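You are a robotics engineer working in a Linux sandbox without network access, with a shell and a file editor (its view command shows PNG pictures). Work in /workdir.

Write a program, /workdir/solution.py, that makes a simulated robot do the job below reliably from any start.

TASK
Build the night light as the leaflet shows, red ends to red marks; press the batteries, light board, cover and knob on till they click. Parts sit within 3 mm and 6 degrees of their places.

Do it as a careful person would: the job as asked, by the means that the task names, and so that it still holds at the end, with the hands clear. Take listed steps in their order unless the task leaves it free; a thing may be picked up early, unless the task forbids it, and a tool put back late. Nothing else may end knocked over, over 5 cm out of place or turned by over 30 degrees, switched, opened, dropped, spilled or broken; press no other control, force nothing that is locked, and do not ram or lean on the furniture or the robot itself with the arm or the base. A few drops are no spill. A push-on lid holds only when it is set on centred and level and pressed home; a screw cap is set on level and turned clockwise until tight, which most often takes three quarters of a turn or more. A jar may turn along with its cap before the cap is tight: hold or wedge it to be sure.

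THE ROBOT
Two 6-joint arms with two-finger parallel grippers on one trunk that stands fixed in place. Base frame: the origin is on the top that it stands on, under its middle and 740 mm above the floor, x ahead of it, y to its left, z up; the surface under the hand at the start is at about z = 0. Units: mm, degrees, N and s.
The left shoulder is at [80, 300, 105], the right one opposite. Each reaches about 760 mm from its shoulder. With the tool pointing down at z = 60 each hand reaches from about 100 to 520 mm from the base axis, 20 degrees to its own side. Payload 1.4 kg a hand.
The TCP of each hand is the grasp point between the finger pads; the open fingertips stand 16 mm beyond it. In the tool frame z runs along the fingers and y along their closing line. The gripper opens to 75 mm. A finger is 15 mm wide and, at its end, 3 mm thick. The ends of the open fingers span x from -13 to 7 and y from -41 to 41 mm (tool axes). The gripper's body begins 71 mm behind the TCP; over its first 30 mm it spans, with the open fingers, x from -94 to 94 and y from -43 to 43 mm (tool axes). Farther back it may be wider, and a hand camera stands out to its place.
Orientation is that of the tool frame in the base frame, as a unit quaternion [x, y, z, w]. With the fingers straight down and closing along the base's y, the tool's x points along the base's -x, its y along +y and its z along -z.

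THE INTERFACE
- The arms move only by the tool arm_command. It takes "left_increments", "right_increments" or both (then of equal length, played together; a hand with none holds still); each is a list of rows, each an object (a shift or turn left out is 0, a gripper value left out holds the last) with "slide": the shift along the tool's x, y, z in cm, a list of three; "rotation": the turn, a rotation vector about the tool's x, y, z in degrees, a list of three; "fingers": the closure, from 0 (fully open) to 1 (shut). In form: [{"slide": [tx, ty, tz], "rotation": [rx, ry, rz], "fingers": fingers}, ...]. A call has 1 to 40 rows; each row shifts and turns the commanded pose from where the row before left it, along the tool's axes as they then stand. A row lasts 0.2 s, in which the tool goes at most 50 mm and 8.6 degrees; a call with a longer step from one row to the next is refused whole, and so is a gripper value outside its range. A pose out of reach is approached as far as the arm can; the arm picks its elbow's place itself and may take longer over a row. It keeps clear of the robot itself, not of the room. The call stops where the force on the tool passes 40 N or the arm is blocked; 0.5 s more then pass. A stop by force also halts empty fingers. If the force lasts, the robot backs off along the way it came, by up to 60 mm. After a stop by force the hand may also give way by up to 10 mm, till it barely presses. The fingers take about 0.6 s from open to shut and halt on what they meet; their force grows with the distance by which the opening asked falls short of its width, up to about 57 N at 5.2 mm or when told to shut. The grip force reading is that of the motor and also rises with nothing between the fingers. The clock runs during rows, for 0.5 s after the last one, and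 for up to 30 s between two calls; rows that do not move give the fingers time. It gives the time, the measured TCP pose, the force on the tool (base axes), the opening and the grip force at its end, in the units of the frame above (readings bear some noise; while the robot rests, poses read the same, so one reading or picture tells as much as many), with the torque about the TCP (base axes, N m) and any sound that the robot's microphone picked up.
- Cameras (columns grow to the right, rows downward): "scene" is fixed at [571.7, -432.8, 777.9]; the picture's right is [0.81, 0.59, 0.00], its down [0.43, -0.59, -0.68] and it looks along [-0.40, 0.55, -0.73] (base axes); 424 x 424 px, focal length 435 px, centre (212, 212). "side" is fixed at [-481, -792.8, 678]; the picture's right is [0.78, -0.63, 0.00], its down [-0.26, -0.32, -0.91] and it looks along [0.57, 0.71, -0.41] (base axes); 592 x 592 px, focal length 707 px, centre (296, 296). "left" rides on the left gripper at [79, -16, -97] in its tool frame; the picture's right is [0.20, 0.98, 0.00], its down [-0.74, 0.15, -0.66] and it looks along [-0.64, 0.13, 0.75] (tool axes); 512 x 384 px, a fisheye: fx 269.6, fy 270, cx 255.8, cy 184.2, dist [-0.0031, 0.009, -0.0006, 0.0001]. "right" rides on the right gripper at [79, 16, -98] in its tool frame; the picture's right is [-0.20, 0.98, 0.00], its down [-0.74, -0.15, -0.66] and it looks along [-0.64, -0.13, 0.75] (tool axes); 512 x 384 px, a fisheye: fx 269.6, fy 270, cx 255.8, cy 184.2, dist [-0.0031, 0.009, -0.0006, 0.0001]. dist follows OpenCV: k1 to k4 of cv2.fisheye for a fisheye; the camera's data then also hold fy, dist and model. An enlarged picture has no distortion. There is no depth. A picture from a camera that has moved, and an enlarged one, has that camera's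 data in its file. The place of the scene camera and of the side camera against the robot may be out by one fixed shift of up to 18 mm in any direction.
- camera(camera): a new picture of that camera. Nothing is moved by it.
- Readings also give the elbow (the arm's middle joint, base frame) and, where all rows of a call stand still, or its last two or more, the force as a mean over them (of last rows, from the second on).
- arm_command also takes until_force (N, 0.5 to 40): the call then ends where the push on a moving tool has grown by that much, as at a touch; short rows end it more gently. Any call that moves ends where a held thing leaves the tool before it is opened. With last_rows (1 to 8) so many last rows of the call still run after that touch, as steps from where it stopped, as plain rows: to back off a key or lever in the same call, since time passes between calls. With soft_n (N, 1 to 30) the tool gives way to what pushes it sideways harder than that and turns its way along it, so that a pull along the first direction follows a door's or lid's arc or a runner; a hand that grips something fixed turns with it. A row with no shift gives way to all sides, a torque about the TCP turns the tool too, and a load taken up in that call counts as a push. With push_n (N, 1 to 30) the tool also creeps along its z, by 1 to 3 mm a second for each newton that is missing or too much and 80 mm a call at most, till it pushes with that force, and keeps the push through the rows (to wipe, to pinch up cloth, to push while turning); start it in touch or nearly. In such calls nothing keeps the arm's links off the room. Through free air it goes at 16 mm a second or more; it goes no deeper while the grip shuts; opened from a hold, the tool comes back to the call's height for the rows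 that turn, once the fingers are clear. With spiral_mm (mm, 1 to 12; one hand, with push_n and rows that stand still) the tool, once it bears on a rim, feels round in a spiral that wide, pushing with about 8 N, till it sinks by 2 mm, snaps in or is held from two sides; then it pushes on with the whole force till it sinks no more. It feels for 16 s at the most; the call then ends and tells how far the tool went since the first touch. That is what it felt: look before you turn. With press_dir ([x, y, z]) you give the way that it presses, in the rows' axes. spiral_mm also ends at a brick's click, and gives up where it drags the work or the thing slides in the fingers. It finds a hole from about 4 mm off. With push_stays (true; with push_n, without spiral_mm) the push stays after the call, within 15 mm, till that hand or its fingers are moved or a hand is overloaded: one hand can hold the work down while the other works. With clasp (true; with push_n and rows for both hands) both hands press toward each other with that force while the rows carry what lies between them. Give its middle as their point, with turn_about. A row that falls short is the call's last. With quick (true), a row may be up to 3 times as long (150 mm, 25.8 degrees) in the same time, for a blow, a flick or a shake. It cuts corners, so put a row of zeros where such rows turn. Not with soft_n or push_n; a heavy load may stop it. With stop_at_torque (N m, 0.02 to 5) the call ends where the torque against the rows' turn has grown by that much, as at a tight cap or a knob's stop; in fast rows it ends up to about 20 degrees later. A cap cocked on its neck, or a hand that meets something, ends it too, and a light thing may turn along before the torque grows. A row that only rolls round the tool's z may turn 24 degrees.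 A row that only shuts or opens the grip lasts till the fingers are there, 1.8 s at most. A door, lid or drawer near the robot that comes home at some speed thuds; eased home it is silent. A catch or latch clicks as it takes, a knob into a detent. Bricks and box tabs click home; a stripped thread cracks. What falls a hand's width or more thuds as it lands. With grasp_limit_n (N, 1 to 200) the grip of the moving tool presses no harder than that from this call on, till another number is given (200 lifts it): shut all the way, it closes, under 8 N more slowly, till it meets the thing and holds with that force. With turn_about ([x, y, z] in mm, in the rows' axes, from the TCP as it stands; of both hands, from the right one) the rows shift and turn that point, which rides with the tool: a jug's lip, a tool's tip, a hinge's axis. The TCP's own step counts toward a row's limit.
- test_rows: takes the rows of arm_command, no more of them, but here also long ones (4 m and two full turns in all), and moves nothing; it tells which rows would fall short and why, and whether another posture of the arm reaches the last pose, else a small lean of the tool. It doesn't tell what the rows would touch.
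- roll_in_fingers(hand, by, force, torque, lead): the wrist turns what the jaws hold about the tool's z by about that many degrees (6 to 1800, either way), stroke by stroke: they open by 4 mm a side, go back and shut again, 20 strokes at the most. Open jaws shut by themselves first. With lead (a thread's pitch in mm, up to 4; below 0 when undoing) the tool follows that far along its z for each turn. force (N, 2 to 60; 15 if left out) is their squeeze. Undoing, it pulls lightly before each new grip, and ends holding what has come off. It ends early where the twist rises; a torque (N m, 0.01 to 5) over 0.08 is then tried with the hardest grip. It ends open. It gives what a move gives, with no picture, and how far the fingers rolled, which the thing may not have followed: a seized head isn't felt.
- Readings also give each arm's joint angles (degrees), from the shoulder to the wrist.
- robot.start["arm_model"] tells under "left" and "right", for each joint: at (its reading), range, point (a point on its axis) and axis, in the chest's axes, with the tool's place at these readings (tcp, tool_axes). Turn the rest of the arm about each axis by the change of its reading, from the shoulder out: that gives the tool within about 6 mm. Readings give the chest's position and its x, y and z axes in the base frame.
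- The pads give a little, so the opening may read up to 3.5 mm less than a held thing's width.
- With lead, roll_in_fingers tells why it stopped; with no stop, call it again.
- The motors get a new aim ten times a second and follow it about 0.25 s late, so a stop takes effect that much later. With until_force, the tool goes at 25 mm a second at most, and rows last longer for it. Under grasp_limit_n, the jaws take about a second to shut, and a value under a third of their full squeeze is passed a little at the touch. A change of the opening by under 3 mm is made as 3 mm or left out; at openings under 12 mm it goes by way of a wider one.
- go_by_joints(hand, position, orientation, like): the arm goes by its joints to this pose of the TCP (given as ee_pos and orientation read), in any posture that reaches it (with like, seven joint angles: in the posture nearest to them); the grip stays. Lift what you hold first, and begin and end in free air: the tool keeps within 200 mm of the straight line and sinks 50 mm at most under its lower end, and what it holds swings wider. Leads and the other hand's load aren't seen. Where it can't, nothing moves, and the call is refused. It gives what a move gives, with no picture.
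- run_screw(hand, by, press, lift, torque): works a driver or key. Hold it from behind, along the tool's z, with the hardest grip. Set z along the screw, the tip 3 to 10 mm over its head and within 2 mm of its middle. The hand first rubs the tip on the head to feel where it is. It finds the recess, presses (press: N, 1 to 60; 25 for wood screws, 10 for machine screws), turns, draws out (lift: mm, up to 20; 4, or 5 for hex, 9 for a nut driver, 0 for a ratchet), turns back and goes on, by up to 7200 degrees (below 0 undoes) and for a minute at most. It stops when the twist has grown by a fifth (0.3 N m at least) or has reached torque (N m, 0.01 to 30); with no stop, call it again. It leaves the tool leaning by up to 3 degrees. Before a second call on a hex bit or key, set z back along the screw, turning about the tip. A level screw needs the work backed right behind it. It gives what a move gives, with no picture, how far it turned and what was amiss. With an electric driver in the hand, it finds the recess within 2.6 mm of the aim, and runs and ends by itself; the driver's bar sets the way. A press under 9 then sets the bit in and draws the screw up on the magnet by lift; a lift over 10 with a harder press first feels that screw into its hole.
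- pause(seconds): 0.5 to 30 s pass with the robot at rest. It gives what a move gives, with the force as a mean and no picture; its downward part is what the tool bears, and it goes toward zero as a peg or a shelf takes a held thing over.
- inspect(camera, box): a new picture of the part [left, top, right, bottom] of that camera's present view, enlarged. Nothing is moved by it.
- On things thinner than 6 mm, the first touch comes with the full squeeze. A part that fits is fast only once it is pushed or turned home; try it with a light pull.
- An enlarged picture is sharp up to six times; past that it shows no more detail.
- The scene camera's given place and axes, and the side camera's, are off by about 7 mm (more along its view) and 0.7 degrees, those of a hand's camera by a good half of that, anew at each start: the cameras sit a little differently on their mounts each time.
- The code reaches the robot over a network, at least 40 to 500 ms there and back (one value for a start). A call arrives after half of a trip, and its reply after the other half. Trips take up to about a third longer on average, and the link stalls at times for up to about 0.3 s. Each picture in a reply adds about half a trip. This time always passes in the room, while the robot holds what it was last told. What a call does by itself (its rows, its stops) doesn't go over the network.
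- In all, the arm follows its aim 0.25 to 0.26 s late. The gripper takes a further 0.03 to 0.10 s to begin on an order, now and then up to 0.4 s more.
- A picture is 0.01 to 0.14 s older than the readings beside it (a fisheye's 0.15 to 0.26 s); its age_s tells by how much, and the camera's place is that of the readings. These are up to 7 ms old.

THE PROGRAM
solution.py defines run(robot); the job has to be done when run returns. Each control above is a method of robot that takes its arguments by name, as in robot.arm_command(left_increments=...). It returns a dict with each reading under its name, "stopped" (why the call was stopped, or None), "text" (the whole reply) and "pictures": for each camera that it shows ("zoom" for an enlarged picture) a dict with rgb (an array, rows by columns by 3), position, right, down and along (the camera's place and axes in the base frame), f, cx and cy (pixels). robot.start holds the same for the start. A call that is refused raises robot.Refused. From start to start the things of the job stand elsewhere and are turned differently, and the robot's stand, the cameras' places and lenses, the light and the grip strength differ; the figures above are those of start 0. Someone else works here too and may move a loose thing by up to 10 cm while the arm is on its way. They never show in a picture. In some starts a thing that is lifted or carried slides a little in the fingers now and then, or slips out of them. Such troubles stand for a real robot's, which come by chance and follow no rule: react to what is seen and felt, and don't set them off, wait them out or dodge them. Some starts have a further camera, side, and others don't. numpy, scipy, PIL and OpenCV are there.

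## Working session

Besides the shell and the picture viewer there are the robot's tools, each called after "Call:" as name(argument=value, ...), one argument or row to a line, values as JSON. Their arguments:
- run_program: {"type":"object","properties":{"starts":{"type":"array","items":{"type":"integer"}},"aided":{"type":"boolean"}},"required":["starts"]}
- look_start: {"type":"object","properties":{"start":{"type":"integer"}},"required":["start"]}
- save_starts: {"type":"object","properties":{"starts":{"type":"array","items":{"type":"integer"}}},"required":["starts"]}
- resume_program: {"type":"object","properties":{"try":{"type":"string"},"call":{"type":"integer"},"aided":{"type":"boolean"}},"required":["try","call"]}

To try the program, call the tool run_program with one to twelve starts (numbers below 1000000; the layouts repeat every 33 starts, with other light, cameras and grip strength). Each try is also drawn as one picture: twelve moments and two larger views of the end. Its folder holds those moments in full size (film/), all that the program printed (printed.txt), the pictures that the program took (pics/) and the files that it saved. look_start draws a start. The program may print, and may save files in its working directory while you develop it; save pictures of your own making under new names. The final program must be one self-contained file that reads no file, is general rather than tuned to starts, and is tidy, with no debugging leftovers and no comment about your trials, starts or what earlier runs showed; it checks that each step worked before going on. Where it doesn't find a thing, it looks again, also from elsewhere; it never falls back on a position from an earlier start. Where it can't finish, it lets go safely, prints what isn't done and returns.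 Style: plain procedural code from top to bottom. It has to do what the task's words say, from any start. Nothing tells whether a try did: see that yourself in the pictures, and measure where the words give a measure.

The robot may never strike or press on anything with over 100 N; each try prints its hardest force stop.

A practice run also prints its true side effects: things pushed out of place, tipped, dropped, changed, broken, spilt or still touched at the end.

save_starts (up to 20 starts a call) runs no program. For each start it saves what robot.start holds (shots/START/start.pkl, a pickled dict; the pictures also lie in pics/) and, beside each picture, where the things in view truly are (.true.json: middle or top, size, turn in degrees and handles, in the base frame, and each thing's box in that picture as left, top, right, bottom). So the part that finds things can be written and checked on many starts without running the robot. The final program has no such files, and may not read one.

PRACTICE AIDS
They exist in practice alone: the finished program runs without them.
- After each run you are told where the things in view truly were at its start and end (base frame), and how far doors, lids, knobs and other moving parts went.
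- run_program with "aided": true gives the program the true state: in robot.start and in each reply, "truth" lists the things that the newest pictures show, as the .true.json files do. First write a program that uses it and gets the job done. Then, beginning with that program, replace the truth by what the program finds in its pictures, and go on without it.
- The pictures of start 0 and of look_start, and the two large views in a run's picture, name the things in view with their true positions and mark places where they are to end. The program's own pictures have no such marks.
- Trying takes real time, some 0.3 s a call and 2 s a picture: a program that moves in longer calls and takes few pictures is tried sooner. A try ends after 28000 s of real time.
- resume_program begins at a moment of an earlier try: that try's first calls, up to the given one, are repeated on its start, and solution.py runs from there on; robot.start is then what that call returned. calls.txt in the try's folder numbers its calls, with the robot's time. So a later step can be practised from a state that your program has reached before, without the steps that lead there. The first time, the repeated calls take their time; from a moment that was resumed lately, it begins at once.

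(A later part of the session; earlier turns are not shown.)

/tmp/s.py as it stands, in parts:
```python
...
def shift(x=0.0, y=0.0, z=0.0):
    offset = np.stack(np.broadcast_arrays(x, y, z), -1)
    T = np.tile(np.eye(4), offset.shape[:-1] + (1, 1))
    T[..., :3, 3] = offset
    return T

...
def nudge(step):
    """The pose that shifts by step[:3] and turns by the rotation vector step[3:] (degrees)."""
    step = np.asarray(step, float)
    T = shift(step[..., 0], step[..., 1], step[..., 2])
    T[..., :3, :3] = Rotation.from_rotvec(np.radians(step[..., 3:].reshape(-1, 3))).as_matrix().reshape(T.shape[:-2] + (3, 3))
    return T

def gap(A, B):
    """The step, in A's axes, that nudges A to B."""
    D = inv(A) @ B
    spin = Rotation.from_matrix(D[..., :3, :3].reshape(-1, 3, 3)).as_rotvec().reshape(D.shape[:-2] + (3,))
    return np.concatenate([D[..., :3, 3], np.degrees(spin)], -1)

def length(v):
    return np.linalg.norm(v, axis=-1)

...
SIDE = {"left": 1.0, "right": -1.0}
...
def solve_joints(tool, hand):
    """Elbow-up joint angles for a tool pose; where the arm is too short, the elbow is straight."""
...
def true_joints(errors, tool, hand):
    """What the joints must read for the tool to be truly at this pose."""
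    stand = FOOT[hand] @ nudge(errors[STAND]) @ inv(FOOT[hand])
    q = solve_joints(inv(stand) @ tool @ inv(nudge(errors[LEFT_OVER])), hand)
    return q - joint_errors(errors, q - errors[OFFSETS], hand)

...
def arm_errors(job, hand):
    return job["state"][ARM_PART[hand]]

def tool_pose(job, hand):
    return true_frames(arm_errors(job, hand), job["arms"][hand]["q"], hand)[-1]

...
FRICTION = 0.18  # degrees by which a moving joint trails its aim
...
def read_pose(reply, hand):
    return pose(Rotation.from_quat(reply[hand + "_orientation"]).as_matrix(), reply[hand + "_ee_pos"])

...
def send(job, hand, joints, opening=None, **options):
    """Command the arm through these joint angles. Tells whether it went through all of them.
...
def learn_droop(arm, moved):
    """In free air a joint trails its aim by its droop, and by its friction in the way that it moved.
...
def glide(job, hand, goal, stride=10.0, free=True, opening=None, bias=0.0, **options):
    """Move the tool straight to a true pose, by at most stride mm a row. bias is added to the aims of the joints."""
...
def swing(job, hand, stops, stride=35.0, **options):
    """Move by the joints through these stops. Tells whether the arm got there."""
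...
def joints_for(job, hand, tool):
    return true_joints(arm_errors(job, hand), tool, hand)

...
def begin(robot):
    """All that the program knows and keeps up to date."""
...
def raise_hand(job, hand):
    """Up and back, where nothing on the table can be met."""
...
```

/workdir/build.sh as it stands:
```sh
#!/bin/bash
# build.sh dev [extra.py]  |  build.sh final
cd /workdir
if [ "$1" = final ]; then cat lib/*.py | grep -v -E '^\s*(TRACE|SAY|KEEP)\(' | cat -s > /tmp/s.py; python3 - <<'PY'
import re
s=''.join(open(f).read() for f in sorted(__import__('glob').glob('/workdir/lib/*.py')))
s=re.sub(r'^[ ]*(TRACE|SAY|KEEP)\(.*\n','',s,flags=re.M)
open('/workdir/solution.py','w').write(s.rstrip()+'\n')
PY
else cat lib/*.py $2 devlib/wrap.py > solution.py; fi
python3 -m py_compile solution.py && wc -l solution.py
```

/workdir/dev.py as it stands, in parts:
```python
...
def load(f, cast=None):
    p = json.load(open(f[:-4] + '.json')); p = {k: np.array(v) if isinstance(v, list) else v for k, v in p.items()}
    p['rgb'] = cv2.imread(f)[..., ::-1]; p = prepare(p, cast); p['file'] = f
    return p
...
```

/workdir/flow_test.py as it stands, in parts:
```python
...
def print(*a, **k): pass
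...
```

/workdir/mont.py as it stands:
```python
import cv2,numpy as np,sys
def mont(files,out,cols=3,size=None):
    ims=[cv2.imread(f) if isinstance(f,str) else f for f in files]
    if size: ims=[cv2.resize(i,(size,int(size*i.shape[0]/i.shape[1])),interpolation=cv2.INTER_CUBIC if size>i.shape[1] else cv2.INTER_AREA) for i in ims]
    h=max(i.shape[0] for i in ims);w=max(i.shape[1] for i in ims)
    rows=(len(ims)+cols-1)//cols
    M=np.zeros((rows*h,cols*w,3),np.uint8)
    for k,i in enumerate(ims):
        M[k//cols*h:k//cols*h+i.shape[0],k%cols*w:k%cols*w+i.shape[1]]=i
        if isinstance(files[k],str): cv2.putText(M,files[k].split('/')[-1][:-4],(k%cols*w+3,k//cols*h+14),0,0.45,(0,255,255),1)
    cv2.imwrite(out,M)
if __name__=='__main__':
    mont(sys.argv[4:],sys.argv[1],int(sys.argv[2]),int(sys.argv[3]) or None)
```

Call:
run_program(
  starts=[177],
  aided=true,
)

```text
start 177: the program ran to its end; ended at 105 s after 58 calls; force stops 0; side effects: none; picture: runs/065_start177/film.png
truly, at the start (base frame, mm): lamp base middle [230.0, -228.0, 27.0], turned -89.0 degrees; wave panel middle [180.0, -385.0, 31.0], turned -111.0 degrees; hill panel middle [223.0, -401.0, 43.0], turned -111.0 degrees; mountain panel middle [266.0, -418.0, 56.0], turned -111.0 degrees; sun panel middle [308.0, -434.0, 70.0], turned -111.0 degrees; battery middle [436.0, 64.0, 7.0], turned 3.0 degrees; battery middle [67.0, 82.0, 7.0], turned 39.0 degrees; light board middle [346.0, -260.0, 8.0], turned 55.0 degrees; slotted cover middle [182.0, -45.0, 22.0], turned -114.0 degrees; dimmer knob middle [301.0, -63.0, 9.0], turned -13.0 degrees; battery rest middle [260.0, 130.0, 7.0], turned 0.0 degrees; panel rack middle [245.0, -410.0, 10.0],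 turned -111.0 degrees
truly, at the end (base frame, mm): lamp base middle [230.0, -228.0, 27.0], turned -89.0 degrees; wave panel middle [180.0, -385.0, 31.0], turned -111.0 degrees; hill panel middle [223.0, -401.0, 43.0], turned -111.0 degrees; mountain panel middle [266.0, -418.0, 56.0], turned -111.0 degrees; sun panel middle [308.0, -434.0, 70.0], turned -111.0 degrees; battery middle [436.0, 64.0, 7.0], turned 3.0 degrees; battery middle [67.0, 82.0, 7.0], turned 39.0 degrees; light board middle [346.0, -260.0, 8.0], turned 55.0 degrees; slotted cover middle [182.0, -45.0, 22.0], turned -114.0 degrees; dimmer knob middle [301.0, -63.0, 9.0], turned -13.0 degrees; battery rest middle [260.0, 130.0, 7.0], turned 0.0 degrees; panel rack middle [245.0, -410.0, 10.0], turned -111.0 degrees; leaflet middle [573.0, -257.0, 133.0], turned -77.0 degrees
0.11  0.2 ] q [21.42 53.15 49.36] F [-0.54  0.72 -0.76]
step 1.5 aim-q [ 0.11 -0.76  0.67 -0.42  0.11] q [21.26 54.33 48.92] F [ 2.25 -1.5   1.88]
  still aim-q [ 0.11 -0.76  0.67 -0.42  0.11] q [21.26 54.33 48.92] F [ 0.94 -0.61  1.09]
  still aim-q [ 0.11 -0.76  0.67 -0.42  0.11] q [21.26 54.33 48.92] F [ 0.84 -0.62  1.26]
step -0.8 aim-q [ 0.17 -0.28 -0.02  0.03  0.31] q [21.18 54.22 48.87] F [-1.72  1.41 -2.06]
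  still aim-q [ 0.17 -0.3   0.02  0.    0.31] q [21.2  54.18 48.9 ] F [-0.36  0.61 -0.69]
  still aim-q [ 0.17 -0.3   0.02  0.    0.31] q [21.2  54.18 48.9 ] F [-0.49  0.47 -0.71]
step 0.8 aim-q [ 0.18 -0.8   0.86 -0.49  0.27] q [21.3  54.14 48.99] F [ 2.34 -1.32  1.85]
  still aim-q [ 0.19 -0.78  0.83 -0.48  0.28] q [21.28 54.17 48.98] F [ 0.69 -0.47  0.99]
  still aim-q [ 0.19 -0.78  0.83 -0.48  0.28] q [21.28 54.17 48.98] F [ 1.08 -0.63  0.68]
arrive 70 aim-q [ 0.34 -0.63  0.62 -0.73  0.35] q [13.63 69.38 41.73] F [ 2.96 -1.82  2.72]
  still aim-q [ 0.35 -0.6   0.56 -0.7   0.36] q [13.6  69.44 41.7 ] F [ 1.14 -0.76  0.56]
  still aim-q [ 0.35 -0.6   0.56 -0.7   0.36] q [13.6  69.44 41.7 ] F [ 0.97 -0.6   0.69]
step 10.0 aim-q [ 0.24 -0.63  0.46 -0.55  0.27] q [ 8.63 79.54 36.55] F [ 1.67 -1.34  1.2 ]
  still aim-q [ 0.26 -0.63  0.5  -0.61  0.34] q [ 8.63 79.5  36.61] F [ 0.56 -0.48  0.43]
  still aim-q [ 0.29 -0.5   0.25 -0.33  0.41] q [ 8.5  79.75 36.33] F [ 0.37 -0.83  0.46]
step -1.5 aim-q [0.3  0.01 0.25 0.06 0.36] q [ 8.74 78.25 36.69] F [-2.19  1.58 -1.68]
  still aim-q [0.31 0.03 0.25 0.03 0.42] q [ 8.72 78.25 36.72] F [-0.35  0.11 -0.64]
  still aim-q [0.31 0.01 0.25 0.05 0.43] q [ 8.74 78.25 36.7 ] F [-0.62  0.29 -0.58]
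step 1.5 aim-q [ 0.14 -0.63  0.63 -0.43  0.29] q [ 8.63 79.37 36.43] F [ 2.46 -1.77  1.85]
  still aim-q [ 0.29 -0.67  0.73 -0.51  0.36] q [ 8.67 79.27 36.51] F [ 0.61 -0.74  0.92]
  still aim-q [ 0.29 -0.67  0.73 -0.51  0.36] q [ 8.67 79.27 36.51] F [ 0.88 -0.83  0.6 ]
step -0.8 aim-q [ 0.29 -0.27 -0.07 -0.11  0.36] q [ 8.67 79.27 36.51] F [-1.3   0.62 -1.07]
  still aim-q [ 0.29 -0.28 -0.04 -0.13  0.36] q [ 8.68 79.24 36.53] F [-0.35 -0.07 -0.21]
  still aim-q [ 0.32 -0.16 -0.26  0.12  0.43] q [ 8.56 79.46 36.28] F [-0.33 -0.04 -0.4 ]
step 0.8 aim-q [ 0.25 -0.64  0.71 -0.52  0.32] q [ 8.64 79.29 36.52] F [ 1.48 -1.15  1.29]
  still aim-q [ 0.25 -0.64  0.71 -0.52  0.32] q [ 8.64 79.29 36.52] F [ 0.95 -0.75  0.56]
  still aim-q [ 0.25 -0.64  0.71 -0.52  0.32] q [ 8.64 79.29 36.52] F [ 0.65 -0.48  0.62]
calls 58 cpu 0
```

```bash
cd /workdir && head -38 runs/065_start177/printed.txt
```

```text
arrive 32 aim-q [-0.01  0.19 -0.56  0.41  0.2 ] q [31.81 32.56 59.59] F [ 1.25 -0.82  1.77]
  still aim-q [-0.03 -0.24  0.31 -0.2   0.2 ] q [32.24 31.69 60.2 ] F [ 1.12 -0.68  1.04]
  still aim-q [-0.03 -0.19  0.21 -0.13  0.2 ] q [32.19 31.79 60.13] F [ 0.89 -0.55  1.09]
step 10.0 aim-q [ 0.   -0.26 -0.11 -0.27  0.31] q [27.26 42.11 55.27] F [ 2.51 -2.39  2.74]
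  still aim-q [ 0.   -0.26 -0.11 -0.27  0.31] q [27.26 42.11 55.27] F [ 1.67 -1.29  1.63]
  still aim-q [ 0.   -0.26 -0.11 -0.27  0.31] q [27.26 42.11 55.27] F [ 1.3  -1.19  1.17]
step -1.5 aim-q [-0.02  0.36 -0.22  0.22  0.15] q [27.39 40.72 55.53] F [-3.73  2.6  -4.13]
  still aim-q [-0.02  0.34 -0.15  0.17  0.15] q [27.41 40.65 55.58] F [-0.9   1.04 -0.92]
  still aim-q [ 0.01  0.62 -0.73  0.62  0.22] q [27.13 41.23 55.13] F [-0.86  0.72 -1.01]
step 1.5 aim-q [ 0.04 -0.16  0.21 -0.18  0.2 ] q [27.16 41.79 55.18] F [ 1.68 -0.95  1.71]
  still aim-q [ 0.04 -0.16  0.21 -0.18  0.2 ] q [27.16 41.79 55.18] F [ 0.82 -0.68  0.64]
  still aim-q [ 0.05 -0.13  0.17 -0.16  0.2 ] q [27.13 41.83 55.16] F [ 0.94 -0.24  0.64]
step -0.8 aim-q [ 0.05  0.27 -0.63  0.24  0.2 ] q [27.13 41.83 55.16] F [ 0.94 -0.34  0.98]
  still aim-q [ 0.05  0.27 -0.63  0.24  0.2 ] q [27.13 41.83 55.16] F [ 0.66 -0.25  0.59]
  still aim-q [ 0.05  0.27 -0.63  0.24  0.2 ] q [27.13 41.83 55.16] F [ 0.82 -0.21  0.66]
step 0.8 aim-q [ 0.05 -0.13  0.17 -0.16  0.2 ] q [27.13 41.83 55.16] F [ 0.81 -0.1   0.24]
  still aim-q [ 0.05 -0.13  0.17 -0.16  0.2 ] q [27.13 41.83 55.16] F [ 0.86 -0.36  0.67]
  still aim-q [ 0.05 -0.13  0.17 -0.16  0.2 ] q [27.13 41.83 55.16] F [ 0.47 -0.36  0.72]
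arrive 45 aim-q [ 0.11 -1.13  1.42 -1.03  0.31] q [26.63 43.58 54.53] F [ 1.48 -0.76  1.42]
  still aim-q [ 0.11 -1.16  1.48 -1.07  0.31] q [26.66 43.52 54.57] F [ 1.08 -1.    0.92]
  still aim-q [ 0.12 -1.13  1.44 -1.06  0.31] q [26.63 43.56 54.56] F [ 1.08 -0.84  1.3 ]
step 10.0 aim-q [ 0.2  -0.9   0.78 -0.65  0.38] q [21.4  54.22 49.15] F [ 2.54 -1.8   1.98]
  still aim-q [ 0.17 -1.03  1.02 -0.85  0.31] q [21.53 53.98 49.35] F [ 1.29 -1.04  1.1 ]
  still aim-q [ 0.17 -1.03  1.02 -0.85  0.31] q [21.53 53.98 49.35] F [ 0.94 -0.91  1.46]
step -1.5 aim-q [ 0.1  -0.16  0.3  -0.08  0.2 ] q [21.41 53.2  49.33] F [-2.08  1.69 -1.86]
  still aim-q [ 0.1  -0.17  0.35 -0.11  0.2 ] q [21.42 53.15 49.36] F [-0.87  0.49 -0.64]
  still aim-q [ 0.1  -0.17  0.35 -0.11  0.2 ] q [21.42 53.15 49.36] F [-0.54  0.72 -0.76]
step 1.5 aim-q [ 0.11 -0.76  0.67 -0.42  0.11] q [21.26 54.33 48.92] F [ 2.25 -1.5   1.88]
  still aim-q [ 0.11 -0.76  0.67 -0.42  0.11] q [21.26 54.33 48.92] F [ 0.94 -0.61  1.09]
  still aim-q [ 0.11 -0.76  0.67 -0.42  0.11] q [21.26 54.33 48.92] F [ 0.84 -0.62  1.26]
step -0.8 aim-q [ 0.17 -0.28 -0.02  0.03  0.31] q [21.18 54.22 48.87] F [-1.72  1.41 -2.06]
  still aim-q [ 0.17 -0.3   0.02  0.    0.31] q [21.2  54.18 48.9 ] F [-0.36  0.61 -0.69]
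  still aim-q [ 0.17 -0.3   0.02  0.    0.31] q [21.2  54.18 48.9 ] F [-0.49  0.47 -0.71]
step 0.8 aim-q [ 0.18 -0.8   0.86 -0.49  0.27] q [21.3  54.14 48.99] F [ 2.34 -1.32  1.85]
  still aim-q [ 0.19 -0.78  0.83 -0.48  0.28] q [21.28 54.17 48.98] F [ 0.69 -0.47  0.99]
  still aim-q [ 0.19 -0.78  0.83 -0.48  0.28] q [21.28 54.17 48.98] F [ 1.08 -0.63  0.68]
arrive 70 aim-q [ 0.34 -0.63  0.62 -0.73  0.35] q [13.63 69.38 41.73] F [ 2.96 -1.82  2.72]
  still aim-q [ 0.35 -0.6   0.56 -0.7   0.36] q [13.6  69.44 41.7 ] F [ 1.14 -0.76  0.56]
```

```bash
cd /workdir && cat > t.py <<'EOF'
import pickle, glob, re, numpy as np, sys
from lib import *
np.set_printoptions(precision=1, suppress=True, linewidth=220)
bins={}
for f in sorted(glob.glob('runs/05[0-36]_*/log.pkl')+glob.glob('runs/04[5-9]_*/log.pkl')):
    L=pickle.load(open(f,'rb'))['log']; prev=None
    for k,(name,kw,r,_) in enumerate(L):
        if name=='arm_command':
            hand='left' if 'left_increments' in kw else 'right'
            rows=kw[hand+'_increments']
            if len(rows)==3 and 'fingers' not in rows[0]:
                T0=read_pose(prev,hand); T=T0
                for row in rows: T=T@nudge(np.r_[np.array(row['slide'])*10,row['rotation']])
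                T1=read_pose(r,hand); q1=solve_joints(T1,hand)
                c,g=(T-T0)[:3,3],(T1-T0)[:3,3]
                bins.setdefault(int(q1[2]//10*10),[]).append((length(c),length(g-c)))
                if q1[2]<60 and length(g)>6.5: print(f.split('/')[1],k,hand,'q',q1[1:4],'cmd',c,'got',g,'F',np.array(r.get(hand+'_mean force',[0])),'open',r[hand+'_opening'])
        if 'left_ee_pos' in r: prev=r
for b in sorted(bins):
    v=np.array(bins[b]); print(b,len(v),'cmd',np.percentile(v[:,0],[50,90,99]),'err',np.percentile(v[:,1],[50,90,99]))
EOF
python3 t.py
```

```text
047_start11 73 left q [45.3 51.4 50.2] cmd [ 3.4  3.6 -3.7] got [ 5.7  3.  -4.9] F [-0.1  0.3 -0.6] open 30.0
047_start11 76 left q [44.7 56.2 45.9] cmd [ 2.9 -0.1  7.4] got [ 2.6 -0.2  7.7] F [ 0.4 -1.5 -0.2] open 30.0
049_start112 221 left q [49.9 42.6 72.9] cmd [2.4 1.8 6.9] got [0.8 0.5 9.2] F [ 1.2 -4.2  0.9] open 34.7
049_start114 53 left q [45.3 51.7 76.9] cmd [1.4 2.8 5.7] got [2.2 2.6 6.5] F [-0.5 -0.2 -0.9] open 12.8
049_start114 73 left q [63.3 35.5 35.9] cmd [ 0.1  2.2 -5.5] got [-1.   2.1 -8.7] F [-0.6 -0.2  0.2] open 27.9
049_start114 133 left q [56.3 38.6 76.2] cmd [ 2.7 -1.1  7.3] got [ 4.9 -0.4 10.4] F [1.2 0.4 0. ] open 50.2
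049_start116 306 left q [49.4 46.6 53.3] cmd [-0.5  1.1 -3.4] got [-0.7  1.7 -9.1] F [ 2.  -3.   0.7] open 20.9
049_start117 40 left q [51.9 45.1 78.4] cmd [-2.   0.6  9.7] got [-1.7 -0.2  6.8] F [-1.3 -0.2 -1.6] open 28.2
049_start117 49 left q [52.1 38.8 80.9] cmd [ 1.9 -0.   8.3] got [ 2.7 -1.  10.6] F [ 0.4 -0.2 -1. ] open 12.6
049_start118 60 left q [58.1 31.3 80.5] cmd [ 2.1 -0.9  6.1] got [ 5.2 -1.4 14.1] F [ 0.3  0.8 -0.1] open 27.7
049_start119 111 left q [52.7 36.7 62.1] cmd [-0.1  0.4  4.8] got [ 0.2 -0.9  9.1] F [-0.7  3.7 -1.5] open 12.7
049_start119 131 left q [54.4 40.3 85.3] cmd [-0.5  4.4 -4.2] got [-2.   3.9 -6.9] F [-2.   0.3 -0.4] open 49.6
050_start121 175 right q [47.8 56.4 75.7] cmd [-0.1 -3.   0.9] got [-1.  -3.9 -5.5] F [2.6 3.  0.5] open 28.1
050_start121 327 left q [56.9 38.1 75. ] cmd [ 2.7 -1.1  2.7] got [ 4.2 -1.8 12. ] F [-4.3  3.4 -0.8] open 21.1
050_start123 66 left q [47.2 54.3 80.8] cmd [ 2.8 -4.2  6.9] got [ 2.2 -1.3  6. ] F [-3.2 -1.9 -0.8] open 28.6
050_start128 228 right q [34.4 59.1 76. ] cmd [ 2.4 -1.9  5.7] got [ 3.2 -2.5  6.7] F [-3.   0.  -1.8] open 30.2
050_start130 58 left q [61.  30.3 77.2] cmd [1.4 0.7 6.4] got [2.5 1.2 8.4] F [-0.1 -0.3  0.3] open 28.1
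050_start131 278 left q [46.  43.8 70.6] cmd [ 0.8 -0.2  3.2] got [ 0.9 -1.6  9.8] F [-0.5  1.7 -0.4] open 29.4
052_start134 270 right q [42.  40.4 72.1] cmd [-6.7 -1.1  5.5] got [-7.8 -0.4  4.7] F [-0.3 -1.5 -1.7] open 3.1
052_start135 50 left q [56.2 45.6 69.2] cmd [ 2.6 -0.6 -2.3] got [ 5.8 -0.4 -3. ] F [-0.5  0.2 -0. ] open 27.9
052_start135 107 left q [54.5 44.1 56. ] cmd [-0.4 -1.8 -4.9] got [-0.4 -1.9 -7.5] F [-2.   0.2 -0.6] open 27.9
052_start135 110 left q [54.  54.2 46.5] cmd [ 0.3 -0.5 -6.4] got [-0.5 -0.1 -7.2] F [1.1 0.  1.1] open 27.9
052_start135 162 left q [58.2 38.5 56.7] cmd [ 0.6 -0.8 -5.3] got [-1.6 -0.3 -7.9] F [-2.4  0.2 -0.3] open 50.0
052_start135 165 left q [58.3 45.6 49.5] cmd [-0.9 -0.1 -5.8] got [ 0.7 -0.6 -8.2] F [-2.7  0.4  0.1] open 50.0
052_start137 198 left q [43.6 53.6 76.1] cmd [-1.4  0.8 -8. ] got [-1.3  0.7 -9.2] F [ 0.3  0.4 -0.1] open 29.7
052_start137 310 left q [28.3 58.6 86.8] cmd [0.3 0.6 5.6] got [2.1 0.2 8.8] F [-3.9 -0.1 -2.3] open 13.1
052_start138 71 left q [49.9 48.4 77.9] cmd [ 0.2 -1.2  5.6] got [0.3 1.  9.8] F [-2.7 -1.2 -1. ] open 27.8
052_start140 65 left q [51.7 40.3 74.5] cmd [4.8 2.6 3.1] got [6.5 3.4 1.9] F [ 0.7 -1.9 -0.6] open 12.9
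052_start141 47 right q [53.3 44.6 77. ] cmd [2.6 1.9 5.4] got [ 2.9  4.  10.6] F [-0.8 -3.5 -0.6] open 28.8
053_start144 89 right q [55.6 36.5 71.2] cmd [ 2.3 -1.1  8.4] got [ 2.4 -0.1 11.6] F [-0.4  0.3  0.3] open 27.7
053_start145 139 left q [48.7 49.5 67.1] cmd [ 0.4 -0.7  3.3] got [ 1.2 -1.9  6.7] F [-0.8  2.7 -1. ] open 34.6
053_start146 43 right q [46.3 53.5 77.8] cmd [1.6 0.4 5.1] got [2.5 1.8 9. ] F [-0.5 -1.6 -0.3] open 28.1
053_start146 171 left q [50.3 37.9 70. ] cmd [ 1.9  1.8 -2. ] got [ 1.   3.  -9.9] F [ 0.1 -0.1 -0.4] open 20.8
053_start147 119 left q [48.6 56.7 36.7] cmd [-2.3 -3.4 -7.3] got [-2.5 -2.1 -8.3] F [1.2 0.3 0.7] open 5.4
053_start148 270 left q [51.2 32.8 70.4] cmd [-1.9 -2.4  3.1] got [-1.7 -3.7 11.2] F [-2.4  3.6 -1.9] open 29.7
053_start149 118 right q [48.8 49.5 79.1] cmd [ 6.3 -0.4 -0.6] got [ 6.9  1.  -0.3] F [-2.4 -5.8 -1.7] open 27.8
053_start149 332 left q [61.8 34.1 12.8] cmd [  1.  -12.3 -12.9] got [ -0.3 -11.9 -14.8] F [0] open 29.9
053_start149 334 left q [61.8 35.2 12.2] cmd [6.5 3.3 2.5] got [ 3.1  1.6 -6.9] F [ 2.3 -4.5  0.6] open 29.9
053_start150 50 left q [53.  36.8 81.1] cmd [ 3.8 -4.2  3.9] got [ 3.7 -4.5  5.1] F [-2.1  0.8 -1. ] open 12.9
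053_start150 56 left q [49.3 50.8 71.8] cmd [-1.4  0.6 -3.1] got [-2.3  1.1 -8. ] F [ 4.8 -1.8  0.3] open 12.9
053_start152 121 left q [50.6 41.5 86.6] cmd [-2.2  0.5 -1.7] got [-6.   4.2 -9.7] F [ 1.2 -0.7 -0. ] open 34.9
053_start152 122 left q [50.2 41.  86.2] cmd [ 3.7 -2.2  6.3] got [ 3.1 -2.6  5.9] F [ 2.3 -3.2  0.4] open 34.9
053_start153 84 left q [44.4 51.6 78.3] cmd [4.3 1.6 4.7] got [3.5 0.6 5.8] F [-1.1  2.5 -2.1] open 12.8
053_start154 136 right q [51.2 55.1 58.5] cmd [-0.4 -1.  -3.5] got [-1.6 -1.8 -7.4] F [0.7 0.6 0.5] open 49.9
053_start154 218 left q [60.2 36.5 76. ] cmd [ 0.8 -0.3 -3.5] got [  0.2   0.  -10.3] F [ 1.  -0.8  0.2] open 20.7
053_start154 219 left q [59.6 34.3 77.2] cmd [ 0.3 -0.5  9.1] got [ 1.2 -1.4 14.8] F [-3.7  3.9 -1.2] open 20.7
053_start154 220 left q [60.5 34.4 77.6] cmd [-1.   0.8 -8.6] got [-0.7  1.4 -8.2] F [-3.9  4.1 -1.1] open 20.7
20 1 cmd [4.8 4.8 4.8] err [3.8 3.8 3.8]
30 35 cmd [ 5.3  8.7 15.8] err [ 2.5  8.4 10.9]
40 137 cmd [ 2.4  6.2 10.4] err [2.1 4.9 9.9]
50 194 cmd [ 2.5  5.7 11.2] err [1.7 3.7 9.5]
60 251 cmd [2.1 5.2 9.8] err [1.4 3.8 7.4]
70 349 cmd [2.  5.1 8.5] err [1.4 4.3 8.1]
80 460 cmd [ 2.7 25.6 26.5] err [1.4 4.3 8.3]
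90 408 cmd [ 2.   5.4 10.1] err [1.4 4.2 8.1]
100 481 cmd [ 2.1  5.4 18. ] err [1.5 4.3 7.5]
110 424 cmd [1.8 4.6 8.6] err [1.3 3.9 7.6]
120 271 cmd [ 1.9  4.7 10. ] err [1.4 3.3 6.9]
130 193 cmd [2.  4.4 9.2] err [1.6 3.2 6.1]
140 58 cmd [1.9 4.3 8.5] err [1.4 2.6 4.5]
150 1 cmd [7. 7. 7.] err [6.5 6.5 6.5]
```

```bash
cd /workdir && cat > devlib/exp15.py <<'EOF'


def run(robot):
    job = begin(robot)
    np.set_printoptions(precision=1, suppress=True, linewidth=200)
    for hand in SIDE:
        raise_hand(job, hand)
    hand = 'left'; arm = job['arms'][hand]; rng = np.random.default_rng(1)
    for elbow in (38, 80):
        q = np.array([-40, 36 - (elbow - 32) / 2, elbow, 66 - (elbow - 32) / 4, -16, -20.])
        swing(job, hand, [q]); T0 = tool_pose(job, hand)
        res = {}
        for n in range(18):
            stride = (10, 1.0)[n % 2]
            glide(job, hand, shift(z=20) @ T0)
            goal = shift(*rng.normal(0, 1.5, 3)) @ T0
            glide(job, hand, goal, 6); e = [length(gap(tool_pose(job, hand), goal)[:3])]
            for k in range(3):
                if e[-1] > 0.6: glide(job, hand, goal, stride)
                e.append(length(gap(tool_pose(job, hand), goal)[:3]))
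            res.setdefault(stride, []).append(e)
        for s, v in res.items(): print(elbow, s, 'mean', np.mean(v, 0), 'max', np.max(v, 0))
EOF
./build.sh dev devlib/exp15.py
```

```text
2425 solution.py
```

Call:
run_program(
  starts=[177,154,146],
  aided=true,
)

```text
start 177: the program ran to its end; ended at 308 s after 163 calls; force stops 0; side effects: none; picture: runs/066_start177/film.png
truly, at the start (base frame, mm): lamp base middle [230.0, -228.0, 27.0], turned -89.0 degrees; wave panel middle [180.0, -385.0, 31.0], turned -111.0 degrees; hill panel middle [223.0, -401.0, 43.0], turned -111.0 degrees; mountain panel middle [266.0, -418.0, 56.0], turned -111.0 degrees; sun panel middle [308.0, -434.0, 70.0], turned -111.0 degrees; battery middle [436.0, 64.0, 7.0], turned 3.0 degrees; battery middle [67.0, 82.0, 7.0], turned 39.0 degrees; light board middle [346.0, -260.0, 8.0], turned 55.0 degrees; slotted cover middle [182.0, -45.0, 22.0], turned -114.0 degrees; dimmer knob middle [301.0, -63.0, 9.0], turned -13.0 degrees; battery rest middle [260.0, 130.0, 7.0], turned 0.0 degrees; panel rack middle [245.0, -410.0, 10.0], turned -111.0 degrees
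truly, at the end (base frame, mm): lamp base middle [230.0, -228.0, 27.0], turned -89.0 degrees; wave panel middle [180.0, -385.0, 31.0], turned -111.0 degrees; hill panel middle [223.0, -401.0, 43.0], turned -111.0 degrees; mountain panel middle [266.0, -418.0, 56.0], turned -111.0 degrees; sun panel middle [308.0, -434.0, 70.0], turned -111.0 degrees; battery middle [436.0, 64.0, 7.0], turned 3.0 degrees; battery middle [67.0, 82.0, 7.0], turned 39.0 degrees; light board middle [346.0, -260.0, 8.0], turned 55.0 degrees; slotted cover middle [182.0, -45.0, 22.0], turned -114.0 degrees; dimmer knob middle [301.0, -63.0, 9.0], turned -13.0 degrees; battery rest middle [260.0, 130.0, 7.0], turned 0.0 degrees; panel rack middle [245.0, -410.0, 10.0], turned -111.0 degrees; leaflet middle [573.0, -257.0, 133.0], turned -77.0 degrees
38 10 mean [7.7 4.7 2.6 2.4] max [16.1 15.5  4.5  5.4]
38 1.0 mean [4.9 3.8 3.2 3.3] max [10.5  6.2  6.   7.9]
80 10 mean [1.3 0.7 0.9 0.7] max [3.  1.3 2.  1.2]
80 1.0 mean [1.6 0.8 1.  0.8] max [2.2 1.5 2.7 1.9]
calls 163 cpu 1

start 154: the program ran to its end; ended at 333 s after 171 calls; force stops 0; side effects: none; picture: runs/066_start154/film.png
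truly, at the start (base frame, mm): lamp base middle [312.0, -202.0, 27.0], turned 169.0 degrees; wave panel middle [130.0, -420.0, 31.0], turned -88.0 degrees; hill panel middle [176.0, -418.0, 43.0], turned -88.0 degrees; mountain panel middle [222.0, -417.0, 56.0], turned -88.0 degrees; sun panel middle [267.0, -416.0, 70.0], turned -88.0 degrees; battery middle [350.0, 60.0, 7.0], turned 152.0 degrees; battery middle [432.0, 32.0, 7.0], turned -14.0 degrees; light board middle [459.0, 156.0, 8.0], turned -159.0 degrees; slotted cover middle [206.0, 19.0, 22.0], turned -39.0 degrees; dimmer knob middle [30.0, 174.0, 9.0], turned -46.0 degrees; panel rack middle [199.0, -418.0, 10.0], turned -88.0 degrees; battery rest middle [260.0, 230.0, 7.0], turned 0.0 degrees
truly, at the end (base frame, mm): lamp base middle [312.0, -202.0, 27.0], turned 169.0 degrees; wave panel middle [130.0, -420.0, 31.0], turned -88.0 degrees; hill panel middle [176.0, -418.0, 43.0], turned -88.0 degrees; mountain panel middle [222.0, -417.0, 56.0], turned -88.0 degrees; sun panel middle [267.0, -416.0, 70.0], turned -88.0 degrees; battery middle [350.0, 60.0, 7.0], turned 152.0 degrees; battery middle [432.0, 32.0, 7.0], turned -14.0 degrees; light board middle [459.0, 156.0, 8.0], turned -159.0 degrees; slotted cover middle [206.0, 19.0, 22.0], turned -39.0 degrees; dimmer knob middle [30.0, 174.0, 9.0], turned -46.0 degrees; battery rest middle [260.0, 230.0, 7.0], turned 0.0 degrees; leaflet middle [612.0, -226.0, 133.0], turned -92.0 degrees; panel rack middle [199.0, -418.0, 10.0], turned -88.0 degrees
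38 10 mean [5.4 2.2 2.1 2.6] max [9.9 4.8 5.  5.1]
38 1.0 mean [4.8 3.4 2.  2.3] max [9.9 7.9 5.1 6.9]
80 10 mean [1.8 1.1 1.2 0.8] max [2.8 2.1 2.2 2.9]
80 1.0 mean [1.8 1.2 1.1 1.3] max [3.2 2.2 2.  3.3]
calls 171 cpu 1

start 146: the program ran to its end; ended at 317 s after 181 calls; force stops 0; side effects: none; picture: runs/066_start146/film.png
truly, at the start (base frame, mm): lamp base middle [245.0, -170.0, 27.0], turned -74.0 degrees; wave panel middle [175.0, -419.0, 31.0], turned -88.0 degrees; hill panel middle [221.0, -417.0, 43.0], turned -88.0 degrees; mountain panel middle [267.0, -415.0, 56.0], turned -88.0 degrees; sun panel middle [311.0, -414.0, 70.0], turned -88.0 degrees; battery middle [319.0, 88.0, 7.0], turned -31.0 degrees; battery middle [239.0, 136.0, 7.0], turned 61.0 degrees; light board middle [397.0, -80.0, 8.0], turned 89.0 degrees; slotted cover middle [132.0, 49.0, 22.0], turned -85.0 degrees; dimmer knob middle [406.0, 218.0, 9.0], turned -169.0 degrees; battery rest middle [260.0, 230.0, 7.0], turned 0.0 degrees; panel rack middle [244.0, -416.0, 10.0], turned -88.0 degrees
truly, at the end (base frame, mm): lamp base middle [245.0, -170.0, 27.0], turned -74.0 degrees; wave panel middle [175.0, -419.0, 31.0], turned -88.0 degrees; hill panel middle [221.0, -417.0, 43.0], turned -88.0 degrees; mountain panel middle [267.0, -415.0, 56.0], turned -88.0 degrees; sun panel middle [311.0, -414.0, 70.0], turned -88.0 degrees; battery middle [319.0, 88.0, 7.0], turned -31.0 degrees; battery middle [239.0, 136.0, 7.0], turned 61.0 degrees; light board middle [397.0, -80.0, 8.0], turned 89.0 degrees; slotted cover middle [132.0, 49.0, 22.0], turned -85.0 degrees; dimmer knob middle [406.0, 218.0, 9.0], turned -169.0 degrees; battery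 rest middle [260.0, 230.0, 7.0], turned 0.0 degrees; panel rack middle [244.0, -416.0, 10.0], turned -88.0 degrees; leaflet middle [601.0, -266.0, 133.0], turned -95.0 degrees
38 10 mean [6.7 7.8 4.4 2.8] max [18.  15.   8.3  4.2]
38 1.0 mean [8.2 5.9 2.6 3.3] max [15.5  9.3  5.6  8.2]
80 10 mean [2.  1.6 1.1 1.3] max [3.2 2.9 3.5 2.9]
80 1.0 mean [2.  1.9 1.  0.9] max [3.5 3.  2.4 1.7]
calls 181 cpu 1
```

```bash
cd /workdir && cat > t.py <<'EOF'
import pickle, glob, re, numpy as np, sys
from lib import *
np.set_printoptions(precision=2, suppress=True, linewidth=220, sign=' ', floatmode='fixed')
L=pickle.load(open('runs/066_start146/log.pkl','rb'))['log']; hand='left'
T=read_pose(L[0][2],hand)
for k,(name,kw,r,_) in enumerate(L[:50]):
    if name=='arm_command' and 'left_increments' in kw:
        rows=kw[hand+'_increments']
        for row in rows: T=T@nudge(np.r_[np.array(row['slide'])*10,row['rotation']])
        T1=read_pose(r,hand); q1=solve_joints(T1,hand); a=solve_joints(T,hand); d=a-q1
        print('%3d %2d'%(k,len(rows)),'aim',a[1:4],'q',q1[1:4],'lag',d[1:4],'h %.2f'%(d[1]+d[2]/2),'z aim %.1f got %.1f'%(T[2,3],T1[2,3]),np.array(r.get('left_mean force',[0])), 'SHORT' if 'as far as' in r['text'] else '', r['stopped'] or '')
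EOF
python3 t.py
```

```text
  1  8 aim [ 12.08  78.91  74.17] q [ 13.01  78.02  75.07] lag [-0.93  0.88 -0.89] h -0.49 z aim 175.3 got 173.9 [ 2.19  0.06  0.74]  
  2 12 aim [-35.66  88.61  79.38] q [-35.09  87.71  79.58] lag [-0.58  0.91 -0.20] h -0.13 z aim 320.6 got 323.4 [ 0]  
  5 23 aim [ 32.49  38.68  64.03] q [ 32.45  38.61  64.03] lag [ 0.04  0.07 -0.00] h 0.08 z aim 265.4 got 266.1 [ 0]  
  6  6 aim [ 42.99  13.91  78.40] q [ 39.67  19.39  75.03] lag [ 3.32 -5.47  3.37] h 0.59 z aim 283.7 got 290.2 [-1.88  1.38 -1.22]  
  7  8 aim [ 33.39  37.39  65.04] q [ 33.48  37.57  65.32] lag [-0.08 -0.17 -0.28] h -0.17 z aim 262.9 got 260.5 [ 2.52 -2.69  2.57]  
  8  3 aim [ 32.40  38.32  63.89] q [ 33.40  36.30  64.92] lag [-1.00  2.01 -1.02] h 0.01 z aim 268.7 got 269.8 [ 0.29  0.52  0.38]  
  9  3 aim [ 31.52  40.44  63.19] q [ 32.20  39.95  63.80] lag [-0.68  0.48 -0.61] h -0.44 z aim 264.9 got 260.5 [ 3.25 -2.76  3.20]  
 10  3 aim [ 31.96  39.16  63.71] q [ 31.93  38.65  63.90] lag [ 0.03  0.50 -0.19] h 0.28 z aim 267.8 got 270.6 [-3.47  2.90 -3.42]  
 11  7 aim [ 40.47  19.58  75.31] q [ 39.89  20.55  74.36] lag [ 0.58 -0.97  0.95] h 0.09 z aim 281.7 got 283.4 [-3.50  3.24 -3.42]  
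 12  9 aim [ 34.07  38.45  66.09] q [ 35.61  35.04  67.99] lag [-1.53  3.41 -1.90] h 0.17 z aim 248.4 got 251.3 [ 2.62 -2.23  2.57]  
 13 18 aim [ 30.39  42.67  62.10] q [ 30.94  42.66  62.34] lag [-0.55  0.01 -0.24] h -0.54 z aim 263.4 got 258.3 [ 1.18 -0.70  0.74]  
 14 11 aim [ 31.11  40.01  63.29] q [ 31.33  39.84  63.45] lag [-0.22  0.17 -0.16] h -0.13 z aim 270.8 got 269.7 [-1.49  1.19 -1.59]  
 15  6 aim [ 31.32  40.13  63.41] q [ 31.24  40.22  63.26] lag [ 0.08 -0.09  0.16] h 0.03 z aim 267.9 got 268.5 [-0.35  0.19 -0.59]  
 16  7 aim [ 39.16  21.40  74.32] q [ 36.55  27.09  71.07] lag [ 2.61 -5.69  3.24] h -0.24 z aim 285.0 got 282.7 [-3.50  2.98 -4.24]  
 17 10 aim [ 34.18  37.97  65.67] q [ 34.90  37.08  66.38] lag [-0.72  0.89 -0.71] h -0.28 z aim 251.2 got 248.7 [ 3.31 -3.14  2.98]  
 18  4 aim [ 31.51  39.76  63.37] q [ 32.38  39.10  64.18] lag [-0.88  0.66 -0.81] h -0.55 z aim 268.9 got 263.3 [-0.37  0.58 -1.32]  
 19  3 aim [ 31.30  39.53  63.22] q [ 31.97  38.24  64.10] lag [-0.67  1.30 -0.88] h -0.02 z aim 272.4 got 272.3 [ 1.06 -0.56  0.87]  
 20  3 aim [ 31.66  40.30  63.23] q [ 32.09  39.10  63.91] lag [-0.43  1.20 -0.68] h 0.17 z aim 264.6 got 266.5 [ 0.49 -0.22  1.05]  
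 21  7 aim [ 39.43  21.28  74.50] q [ 40.17  20.31  74.95] lag [-0.74  0.97 -0.44] h -0.26 z aim 282.9 got 280.9 [-2.22  1.53 -2.23]  
 22  7 aim [ 32.45  37.54  64.43] q [ 34.58  34.77  67.08] lag [-2.13  2.77 -2.65] h -0.74 z aim 271.8 got 263.8 [ 4.64 -4.19  4.28]  
 23  6 aim [ 30.80  40.42  61.95] q [ 31.67  38.89  63.03] lag [-0.87  1.52 -1.09] h -0.11 z aim 274.3 got 273.5 [ 0.34 -0.23  0.20]  
 24  9 aim [ 31.87  39.36  63.33] q [ 32.41  38.10  64.20] lag [-0.54  1.26 -0.87] h 0.09 z aim 268.3 got 269.2 [ 1.62 -1.65  2.27]  
 25  5 aim [ 32.20  39.11  63.54] q [ 32.23  38.79  63.77] lag [-0.03  0.32 -0.23] h 0.12 z aim 266.4 got 267.5 [-1.62  1.75 -1.96]  
 26  6 aim [ 40.52  19.04  75.51] q [ 38.67  21.59  73.49] lag [ 1.85 -2.55  2.02] h 0.57 z aim 283.7 got 290.1 [-1.94  2.39 -1.66]  
 27  9 aim [ 32.85  38.55  64.58] q [ 33.16  37.14  65.13] lag [-0.32  1.41 -0.55] h 0.39 z aim 261.8 got 266.3 [ 3.06 -2.52  3.05]  
 28  3 aim [ 31.74  40.94  63.08] q [ 32.98  39.09  64.58] lag [-1.24  1.84 -1.50] h -0.32 z aim 260.4 got 257.4 [ 0.86 -0.59  0.39]  
 29  3 aim [ 30.83  41.58  62.15] q [ 31.58  40.82  62.77] lag [-0.75  0.76 -0.62] h -0.37 z aim 266.3 got 263.1 [ 1.99 -1.56  1.47]  
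 30  3 aim [ 31.41  40.47  62.96] q [ 32.36  38.10  64.26] lag [-0.95  2.37 -1.30] h 0.24 z aim 266.2 got 269.5 [-3.05  2.72 -3.40]  
 31  7 aim [ 40.27  19.71  75.22] q [ 38.06  22.66  72.87] lag [ 2.21 -2.94  2.36] h 0.74 z aim 282.7 got 290.8 [-2.76  2.00 -2.14]  
 32  8 aim [ 33.71  37.31  65.23] q [ 34.14  36.03  65.70] lag [-0.43  1.28 -0.47] h 0.21 z aim 260.3 got 263.3 [ 4.01 -3.83  4.14]  
 33  5 aim [ 32.25  39.69  63.60] q [ 33.32  38.49  64.68] lag [-1.06  1.20 -1.07] h -0.46 z aim 262.2 got 257.9 [-0.68  0.86 -0.72]  
 34 10 aim [ 31.64  39.64  63.02] q [ 31.77  39.34  63.22] lag [-0.14  0.30 -0.20] h 0.01 z aim 269.2 got 269.5 [ 0.06 -0.24  0.59]  
 35  6 aim [ 32.49  38.85  63.84] q [ 32.83  37.61  64.46] lag [-0.33  1.23 -0.61] h 0.28 z aim 264.7 got 267.9 [-3.05  2.77 -3.22]  
 36  7 aim [ 43.23  13.75  78.32] q [ 40.20  20.97  74.51] lag [ 3.04 -7.22  3.81] h -0.57 z aim 282.8 got 278.0 [-3.14  2.47 -2.75]  
 37  7 aim [ 32.25  37.47  64.59] q [ 35.08  34.59  67.49] lag [-2.83  2.88 -2.91] h -1.39 z aim 273.6 got 259.7 [ 5.04 -3.97  4.67]  
 38  4 aim [ 29.37  41.08  61.06] q [ 30.08  40.34  61.92] lag [-0.71  0.73 -0.86] h -0.35 z aim 284.8 got 281.1 [ 3.83 -3.32  3.63]  
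 39  4 aim [ 31.45  39.72  63.02] q [ 30.78  40.09  62.87] lag [ 0.67 -0.36  0.15] h 0.49 z aim 270.3 got 274.2 [-1.57  1.30 -0.79]  
 40  3 aim [ 32.81  38.67  64.00] q [ 32.29  39.60  63.49] lag [ 0.52 -0.93  0.52] h 0.05 z aim 262.8 got 262.8 [-1.96  1.72 -1.82]  
 41  6 aim [ 43.18  13.75  78.30] q [ 38.41  22.25  73.37] lag [ 4.77 -8.50  4.93] h 0.52 z aim 283.6 got 288.8 [-2.28  1.46 -2.18]  
 42  8 aim [ 33.92  35.96  65.98] q [ 35.64  34.67  67.44] lag [-1.72  1.29 -1.46] h -1.08 z aim 265.0 got 254.4 [ 4.61 -4.52  4.28]  
 43 16 aim [ 30.43  39.64  62.71] q [ 32.06  37.60  64.20] lag [-1.63  2.04 -1.48] h -0.61 z aim 280.4 got 275.2 [-0.74  0.47 -1.25]  
 44 10 aim [ 30.39  41.12  62.50] q [ 30.70  41.18  62.50] lag [-0.31 -0.06  0.00] h -0.34 z aim 272.1 got 268.9 [ 1.86 -1.89  1.40]  
 45  4 aim [ 31.74  38.77  64.09] q [ 31.30  38.80  63.77] lag [ 0.44 -0.03  0.31] h 0.42 z aim 271.2 got 275.4 [-2.22  1.93 -2.00]  
 46  7 aim [ 40.18  20.35  75.16] q [ 39.51  20.44  74.43] lag [ 0.67 -0.09  0.73] h 0.62 z aim 280.2 got 287.1 [-1.74  1.82 -2.01]  
 47  8 aim [ 32.52  39.10  64.46] q [ 35.10  36.41  66.87] lag [-2.58  2.68 -2.41] h -1.24 z aim 261.8 got 250.2 [ 3.69 -2.51  2.27]  
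 48  4 aim [ 29.44  42.10  61.47] q [ 30.36  40.29  62.60] lag [-0.92  1.80 -1.13] h -0.02 z aim 276.9 got 277.5 [ 0.16 -0.52  0.21]  
 49  4 aim [ 30.87  41.50  62.51] q [ 31.22  40.56  62.90] lag [-0.35  0.94 -0.38] h 0.12 z aim 265.7 got 267.6 [ 1.03 -1.33  1.40]  
```

```bash
cd /workdir && cat > devlib/exp15.py <<'EOF'

REST_ROWS = [2]
def glide(job, hand, goal, stride=10.0, free=True, opening=None, bias=0.0, **options):
    arm, start = job["arms"][hand], tool_pose(job, hand)
    step, before = gap(start, goal), arm["q"]
    count = int(max(length(step[:3]) / stride, length(step[3:]) / 3)) + 1
    path = true_joints(arm_errors(job, hand), start @ nudge(step * np.arange(1, count + 1)[:, None] / count), hand)
    path += arm["droop"] + bias + FRICTION * np.clip((path - before) / 0.25, -1, 1)
    lead = np.linspace(arm["aim"], path[0], 2 + int(np.abs(path[0] - arm["aim"]).max() / 3))[1:-1]
    through = send(job, hand, np.vstack([lead, path] + [path[-1]] * REST_ROWS[0]), opening, **options)
    if free and through:
        learn_droop(arm, arm["q"] - before)
    return through

def run(robot):
    job = begin(robot)
    np.set_printoptions(precision=1, suppress=True, linewidth=200)
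    for hand in SIDE:
        raise_hand(job, hand)
    hand = 'left'; arm = job['arms'][hand]; rng = np.random.default_rng(1)
    for elbow in (41,):
        q = np.array([-40, 36 - (elbow - 32) / 2, elbow, 66 - (elbow - 32) / 4, -16, -20.])
        swing(job, hand, [q]); T0 = tool_pose(job, hand)
        print('hover', joints_for(job, hand, shift(z=20) @ T0))
        res = {}
        for n in range(30):
            REST_ROWS[0] = (2, 6, 12)[n // 10]
            glide(job, hand, shift(z=20) @ T0)
            goal = shift(*rng.normal(0, 1.5, 3)) @ T0
            glide(job, hand, goal, 6); e = [length(gap(tool_pose(job, hand), goal)[:3])]
            for k in range(3):
                if e[-1] > 0.6: glide(job, hand, goal)
                e.append(length(gap(tool_pose(job, hand), goal)[:3]))
            res.setdefault(REST_ROWS[0], []).append(e)
        for s, v in res.items(): print(elbow, s, 'mean', np.mean(v, 0), 'max', np.max(v, 0))
EOF
./build.sh dev devlib/exp15.py
```

```text
2438 solution.py
```

Call:
run_program(
  starts=[177,146],
  aided=true,
)

```text
start 177: the program ran to its end; ended at 400 s after 149 calls; force stops 0; side effects: none; picture: runs/067_start177/film.png
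truly, at the start (base frame, mm): lamp base middle [230.0, -228.0, 27.0], turned -89.0 degrees; wave panel middle [180.0, -385.0, 31.0], turned -111.0 degrees; hill panel middle [223.0, -401.0, 43.0], turned -111.0 degrees; mountain panel middle [266.0, -418.0, 56.0], turned -111.0 degrees; sun panel middle [308.0, -434.0, 70.0], turned -111.0 degrees; battery middle [436.0, 64.0, 7.0], turned 3.0 degrees; battery middle [67.0, 82.0, 7.0], turned 39.0 degrees; light board middle [346.0, -260.0, 8.0], turned 55.0 degrees; slotted cover middle [182.0, -45.0, 22.0], turned -114.0 degrees; dimmer knob middle [301.0, -63.0, 9.0], turned -13.0 degrees; battery rest middle [260.0, 130.0, 7.0], turned 0.0 degrees; panel rack middle [245.0, -410.0, 10.0], turned -111.0 degrees
truly, at the end (base frame, mm): lamp base middle [230.0, -228.0, 27.0], turned -89.0 degrees; wave panel middle [180.0, -385.0, 31.0], turned -111.0 degrees; hill panel middle [223.0, -401.0, 43.0], turned -111.0 degrees; mountain panel middle [266.0, -418.0, 56.0], turned -111.0 degrees; sun panel middle [308.0, -434.0, 70.0], turned -111.0 degrees; battery middle [436.0, 64.0, 7.0], turned 3.0 degrees; battery middle [67.0, 82.0, 7.0], turned 39.0 degrees; light board middle [346.0, -260.0, 8.0], turned 55.0 degrees; slotted cover middle [182.0, -45.0, 22.0], turned -114.0 degrees; dimmer knob middle [301.0, -63.0, 9.0], turned -13.0 degrees; leaflet middle [573.0, -257.0, 133.0], turned -77.0 degrees; battery rest middle [260.0, 130.0, 7.0], turned 0.0 degrees; panel rack middle [245.0, -410.0, 10.0], turned -111.0 degrees
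hover [-39.7  39.6  20.9  75.4 -16.  -19.8]
41 2 mean [6.8 3.4 1.2 1.1] max [14.1  8.5  2.1  2.2]
41 6 mean [5.5 3.9 2.9 1.9] max [11.1  8.1  6.5  5.3]
41 12 mean [4.2 3.7 1.6 1.1] max [8.3 7.5 3.9 3.4]
calls 149 cpu 1

start 146: the program ran to its end; ended at 388 s after 155 calls; force stops 0; side effects: none; picture: runs/067_start146/film.png
truly, at the start (base frame, mm): lamp base middle [245.0, -170.0, 27.0], turned -74.0 degrees; wave panel middle [175.0, -419.0, 31.0], turned -88.0 degrees; hill panel middle [221.0, -417.0, 43.0], turned -88.0 degrees; mountain panel middle [267.0, -415.0, 56.0], turned -88.0 degrees; sun panel middle [311.0, -414.0, 70.0], turned -88.0 degrees; battery middle [319.0, 88.0, 7.0], turned -31.0 degrees; battery middle [239.0, 136.0, 7.0], turned 61.0 degrees; light board middle [397.0, -80.0, 8.0], turned 89.0 degrees; slotted cover middle [132.0, 49.0, 22.0], turned -85.0 degrees; dimmer knob middle [406.0, 218.0, 9.0], turned -169.0 degrees; battery rest middle [260.0, 230.0, 7.0], turned 0.0 degrees; panel rack middle [244.0, -416.0, 10.0], turned -88.0 degrees
truly, at the end (base frame, mm): lamp base middle [245.0, -170.0, 27.0], turned -74.0 degrees; wave panel middle [175.0, -419.0, 31.0], turned -88.0 degrees; hill panel middle [221.0, -417.0, 43.0], turned -88.0 degrees; mountain panel middle [267.0, -415.0, 56.0], turned -88.0 degrees; sun panel middle [311.0, -414.0, 70.0], turned -88.0 degrees; battery middle [319.0, 88.0, 7.0], turned -31.0 degrees; battery middle [239.0, 136.0, 7.0], turned 61.0 degrees; light board middle [397.0, -80.0, 8.0], turned 89.0 degrees; slotted cover middle [132.0, 49.0, 22.0], turned -85.0 degrees; dimmer knob middle [406.0, 218.0, 9.0], turned -169.0 degrees; leaflet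 middle [601.0, -266.0, 133.0], turned -95.0 degrees; panel rack middle [244.0, -416.0, 10.0], turned -88.0 degrees; battery rest middle [260.0, 230.0, 7.0], turned 0.0 degrees
hover [-39.7  38.1  23.8  73.6 -15.7 -19.9]
41 2 mean [4.9 4.4 1.7 2.6] max [10.  10.5  3.4  5.8]
41 6 mean [6.2 3.7 3.1 2. ] max [14.4  6.7  8.7  4. ]
41 12 mean [4.4 3.9 2.2 1.5] max [12.9  7.1  4.2  3. ]
calls 155 cpu 1
```

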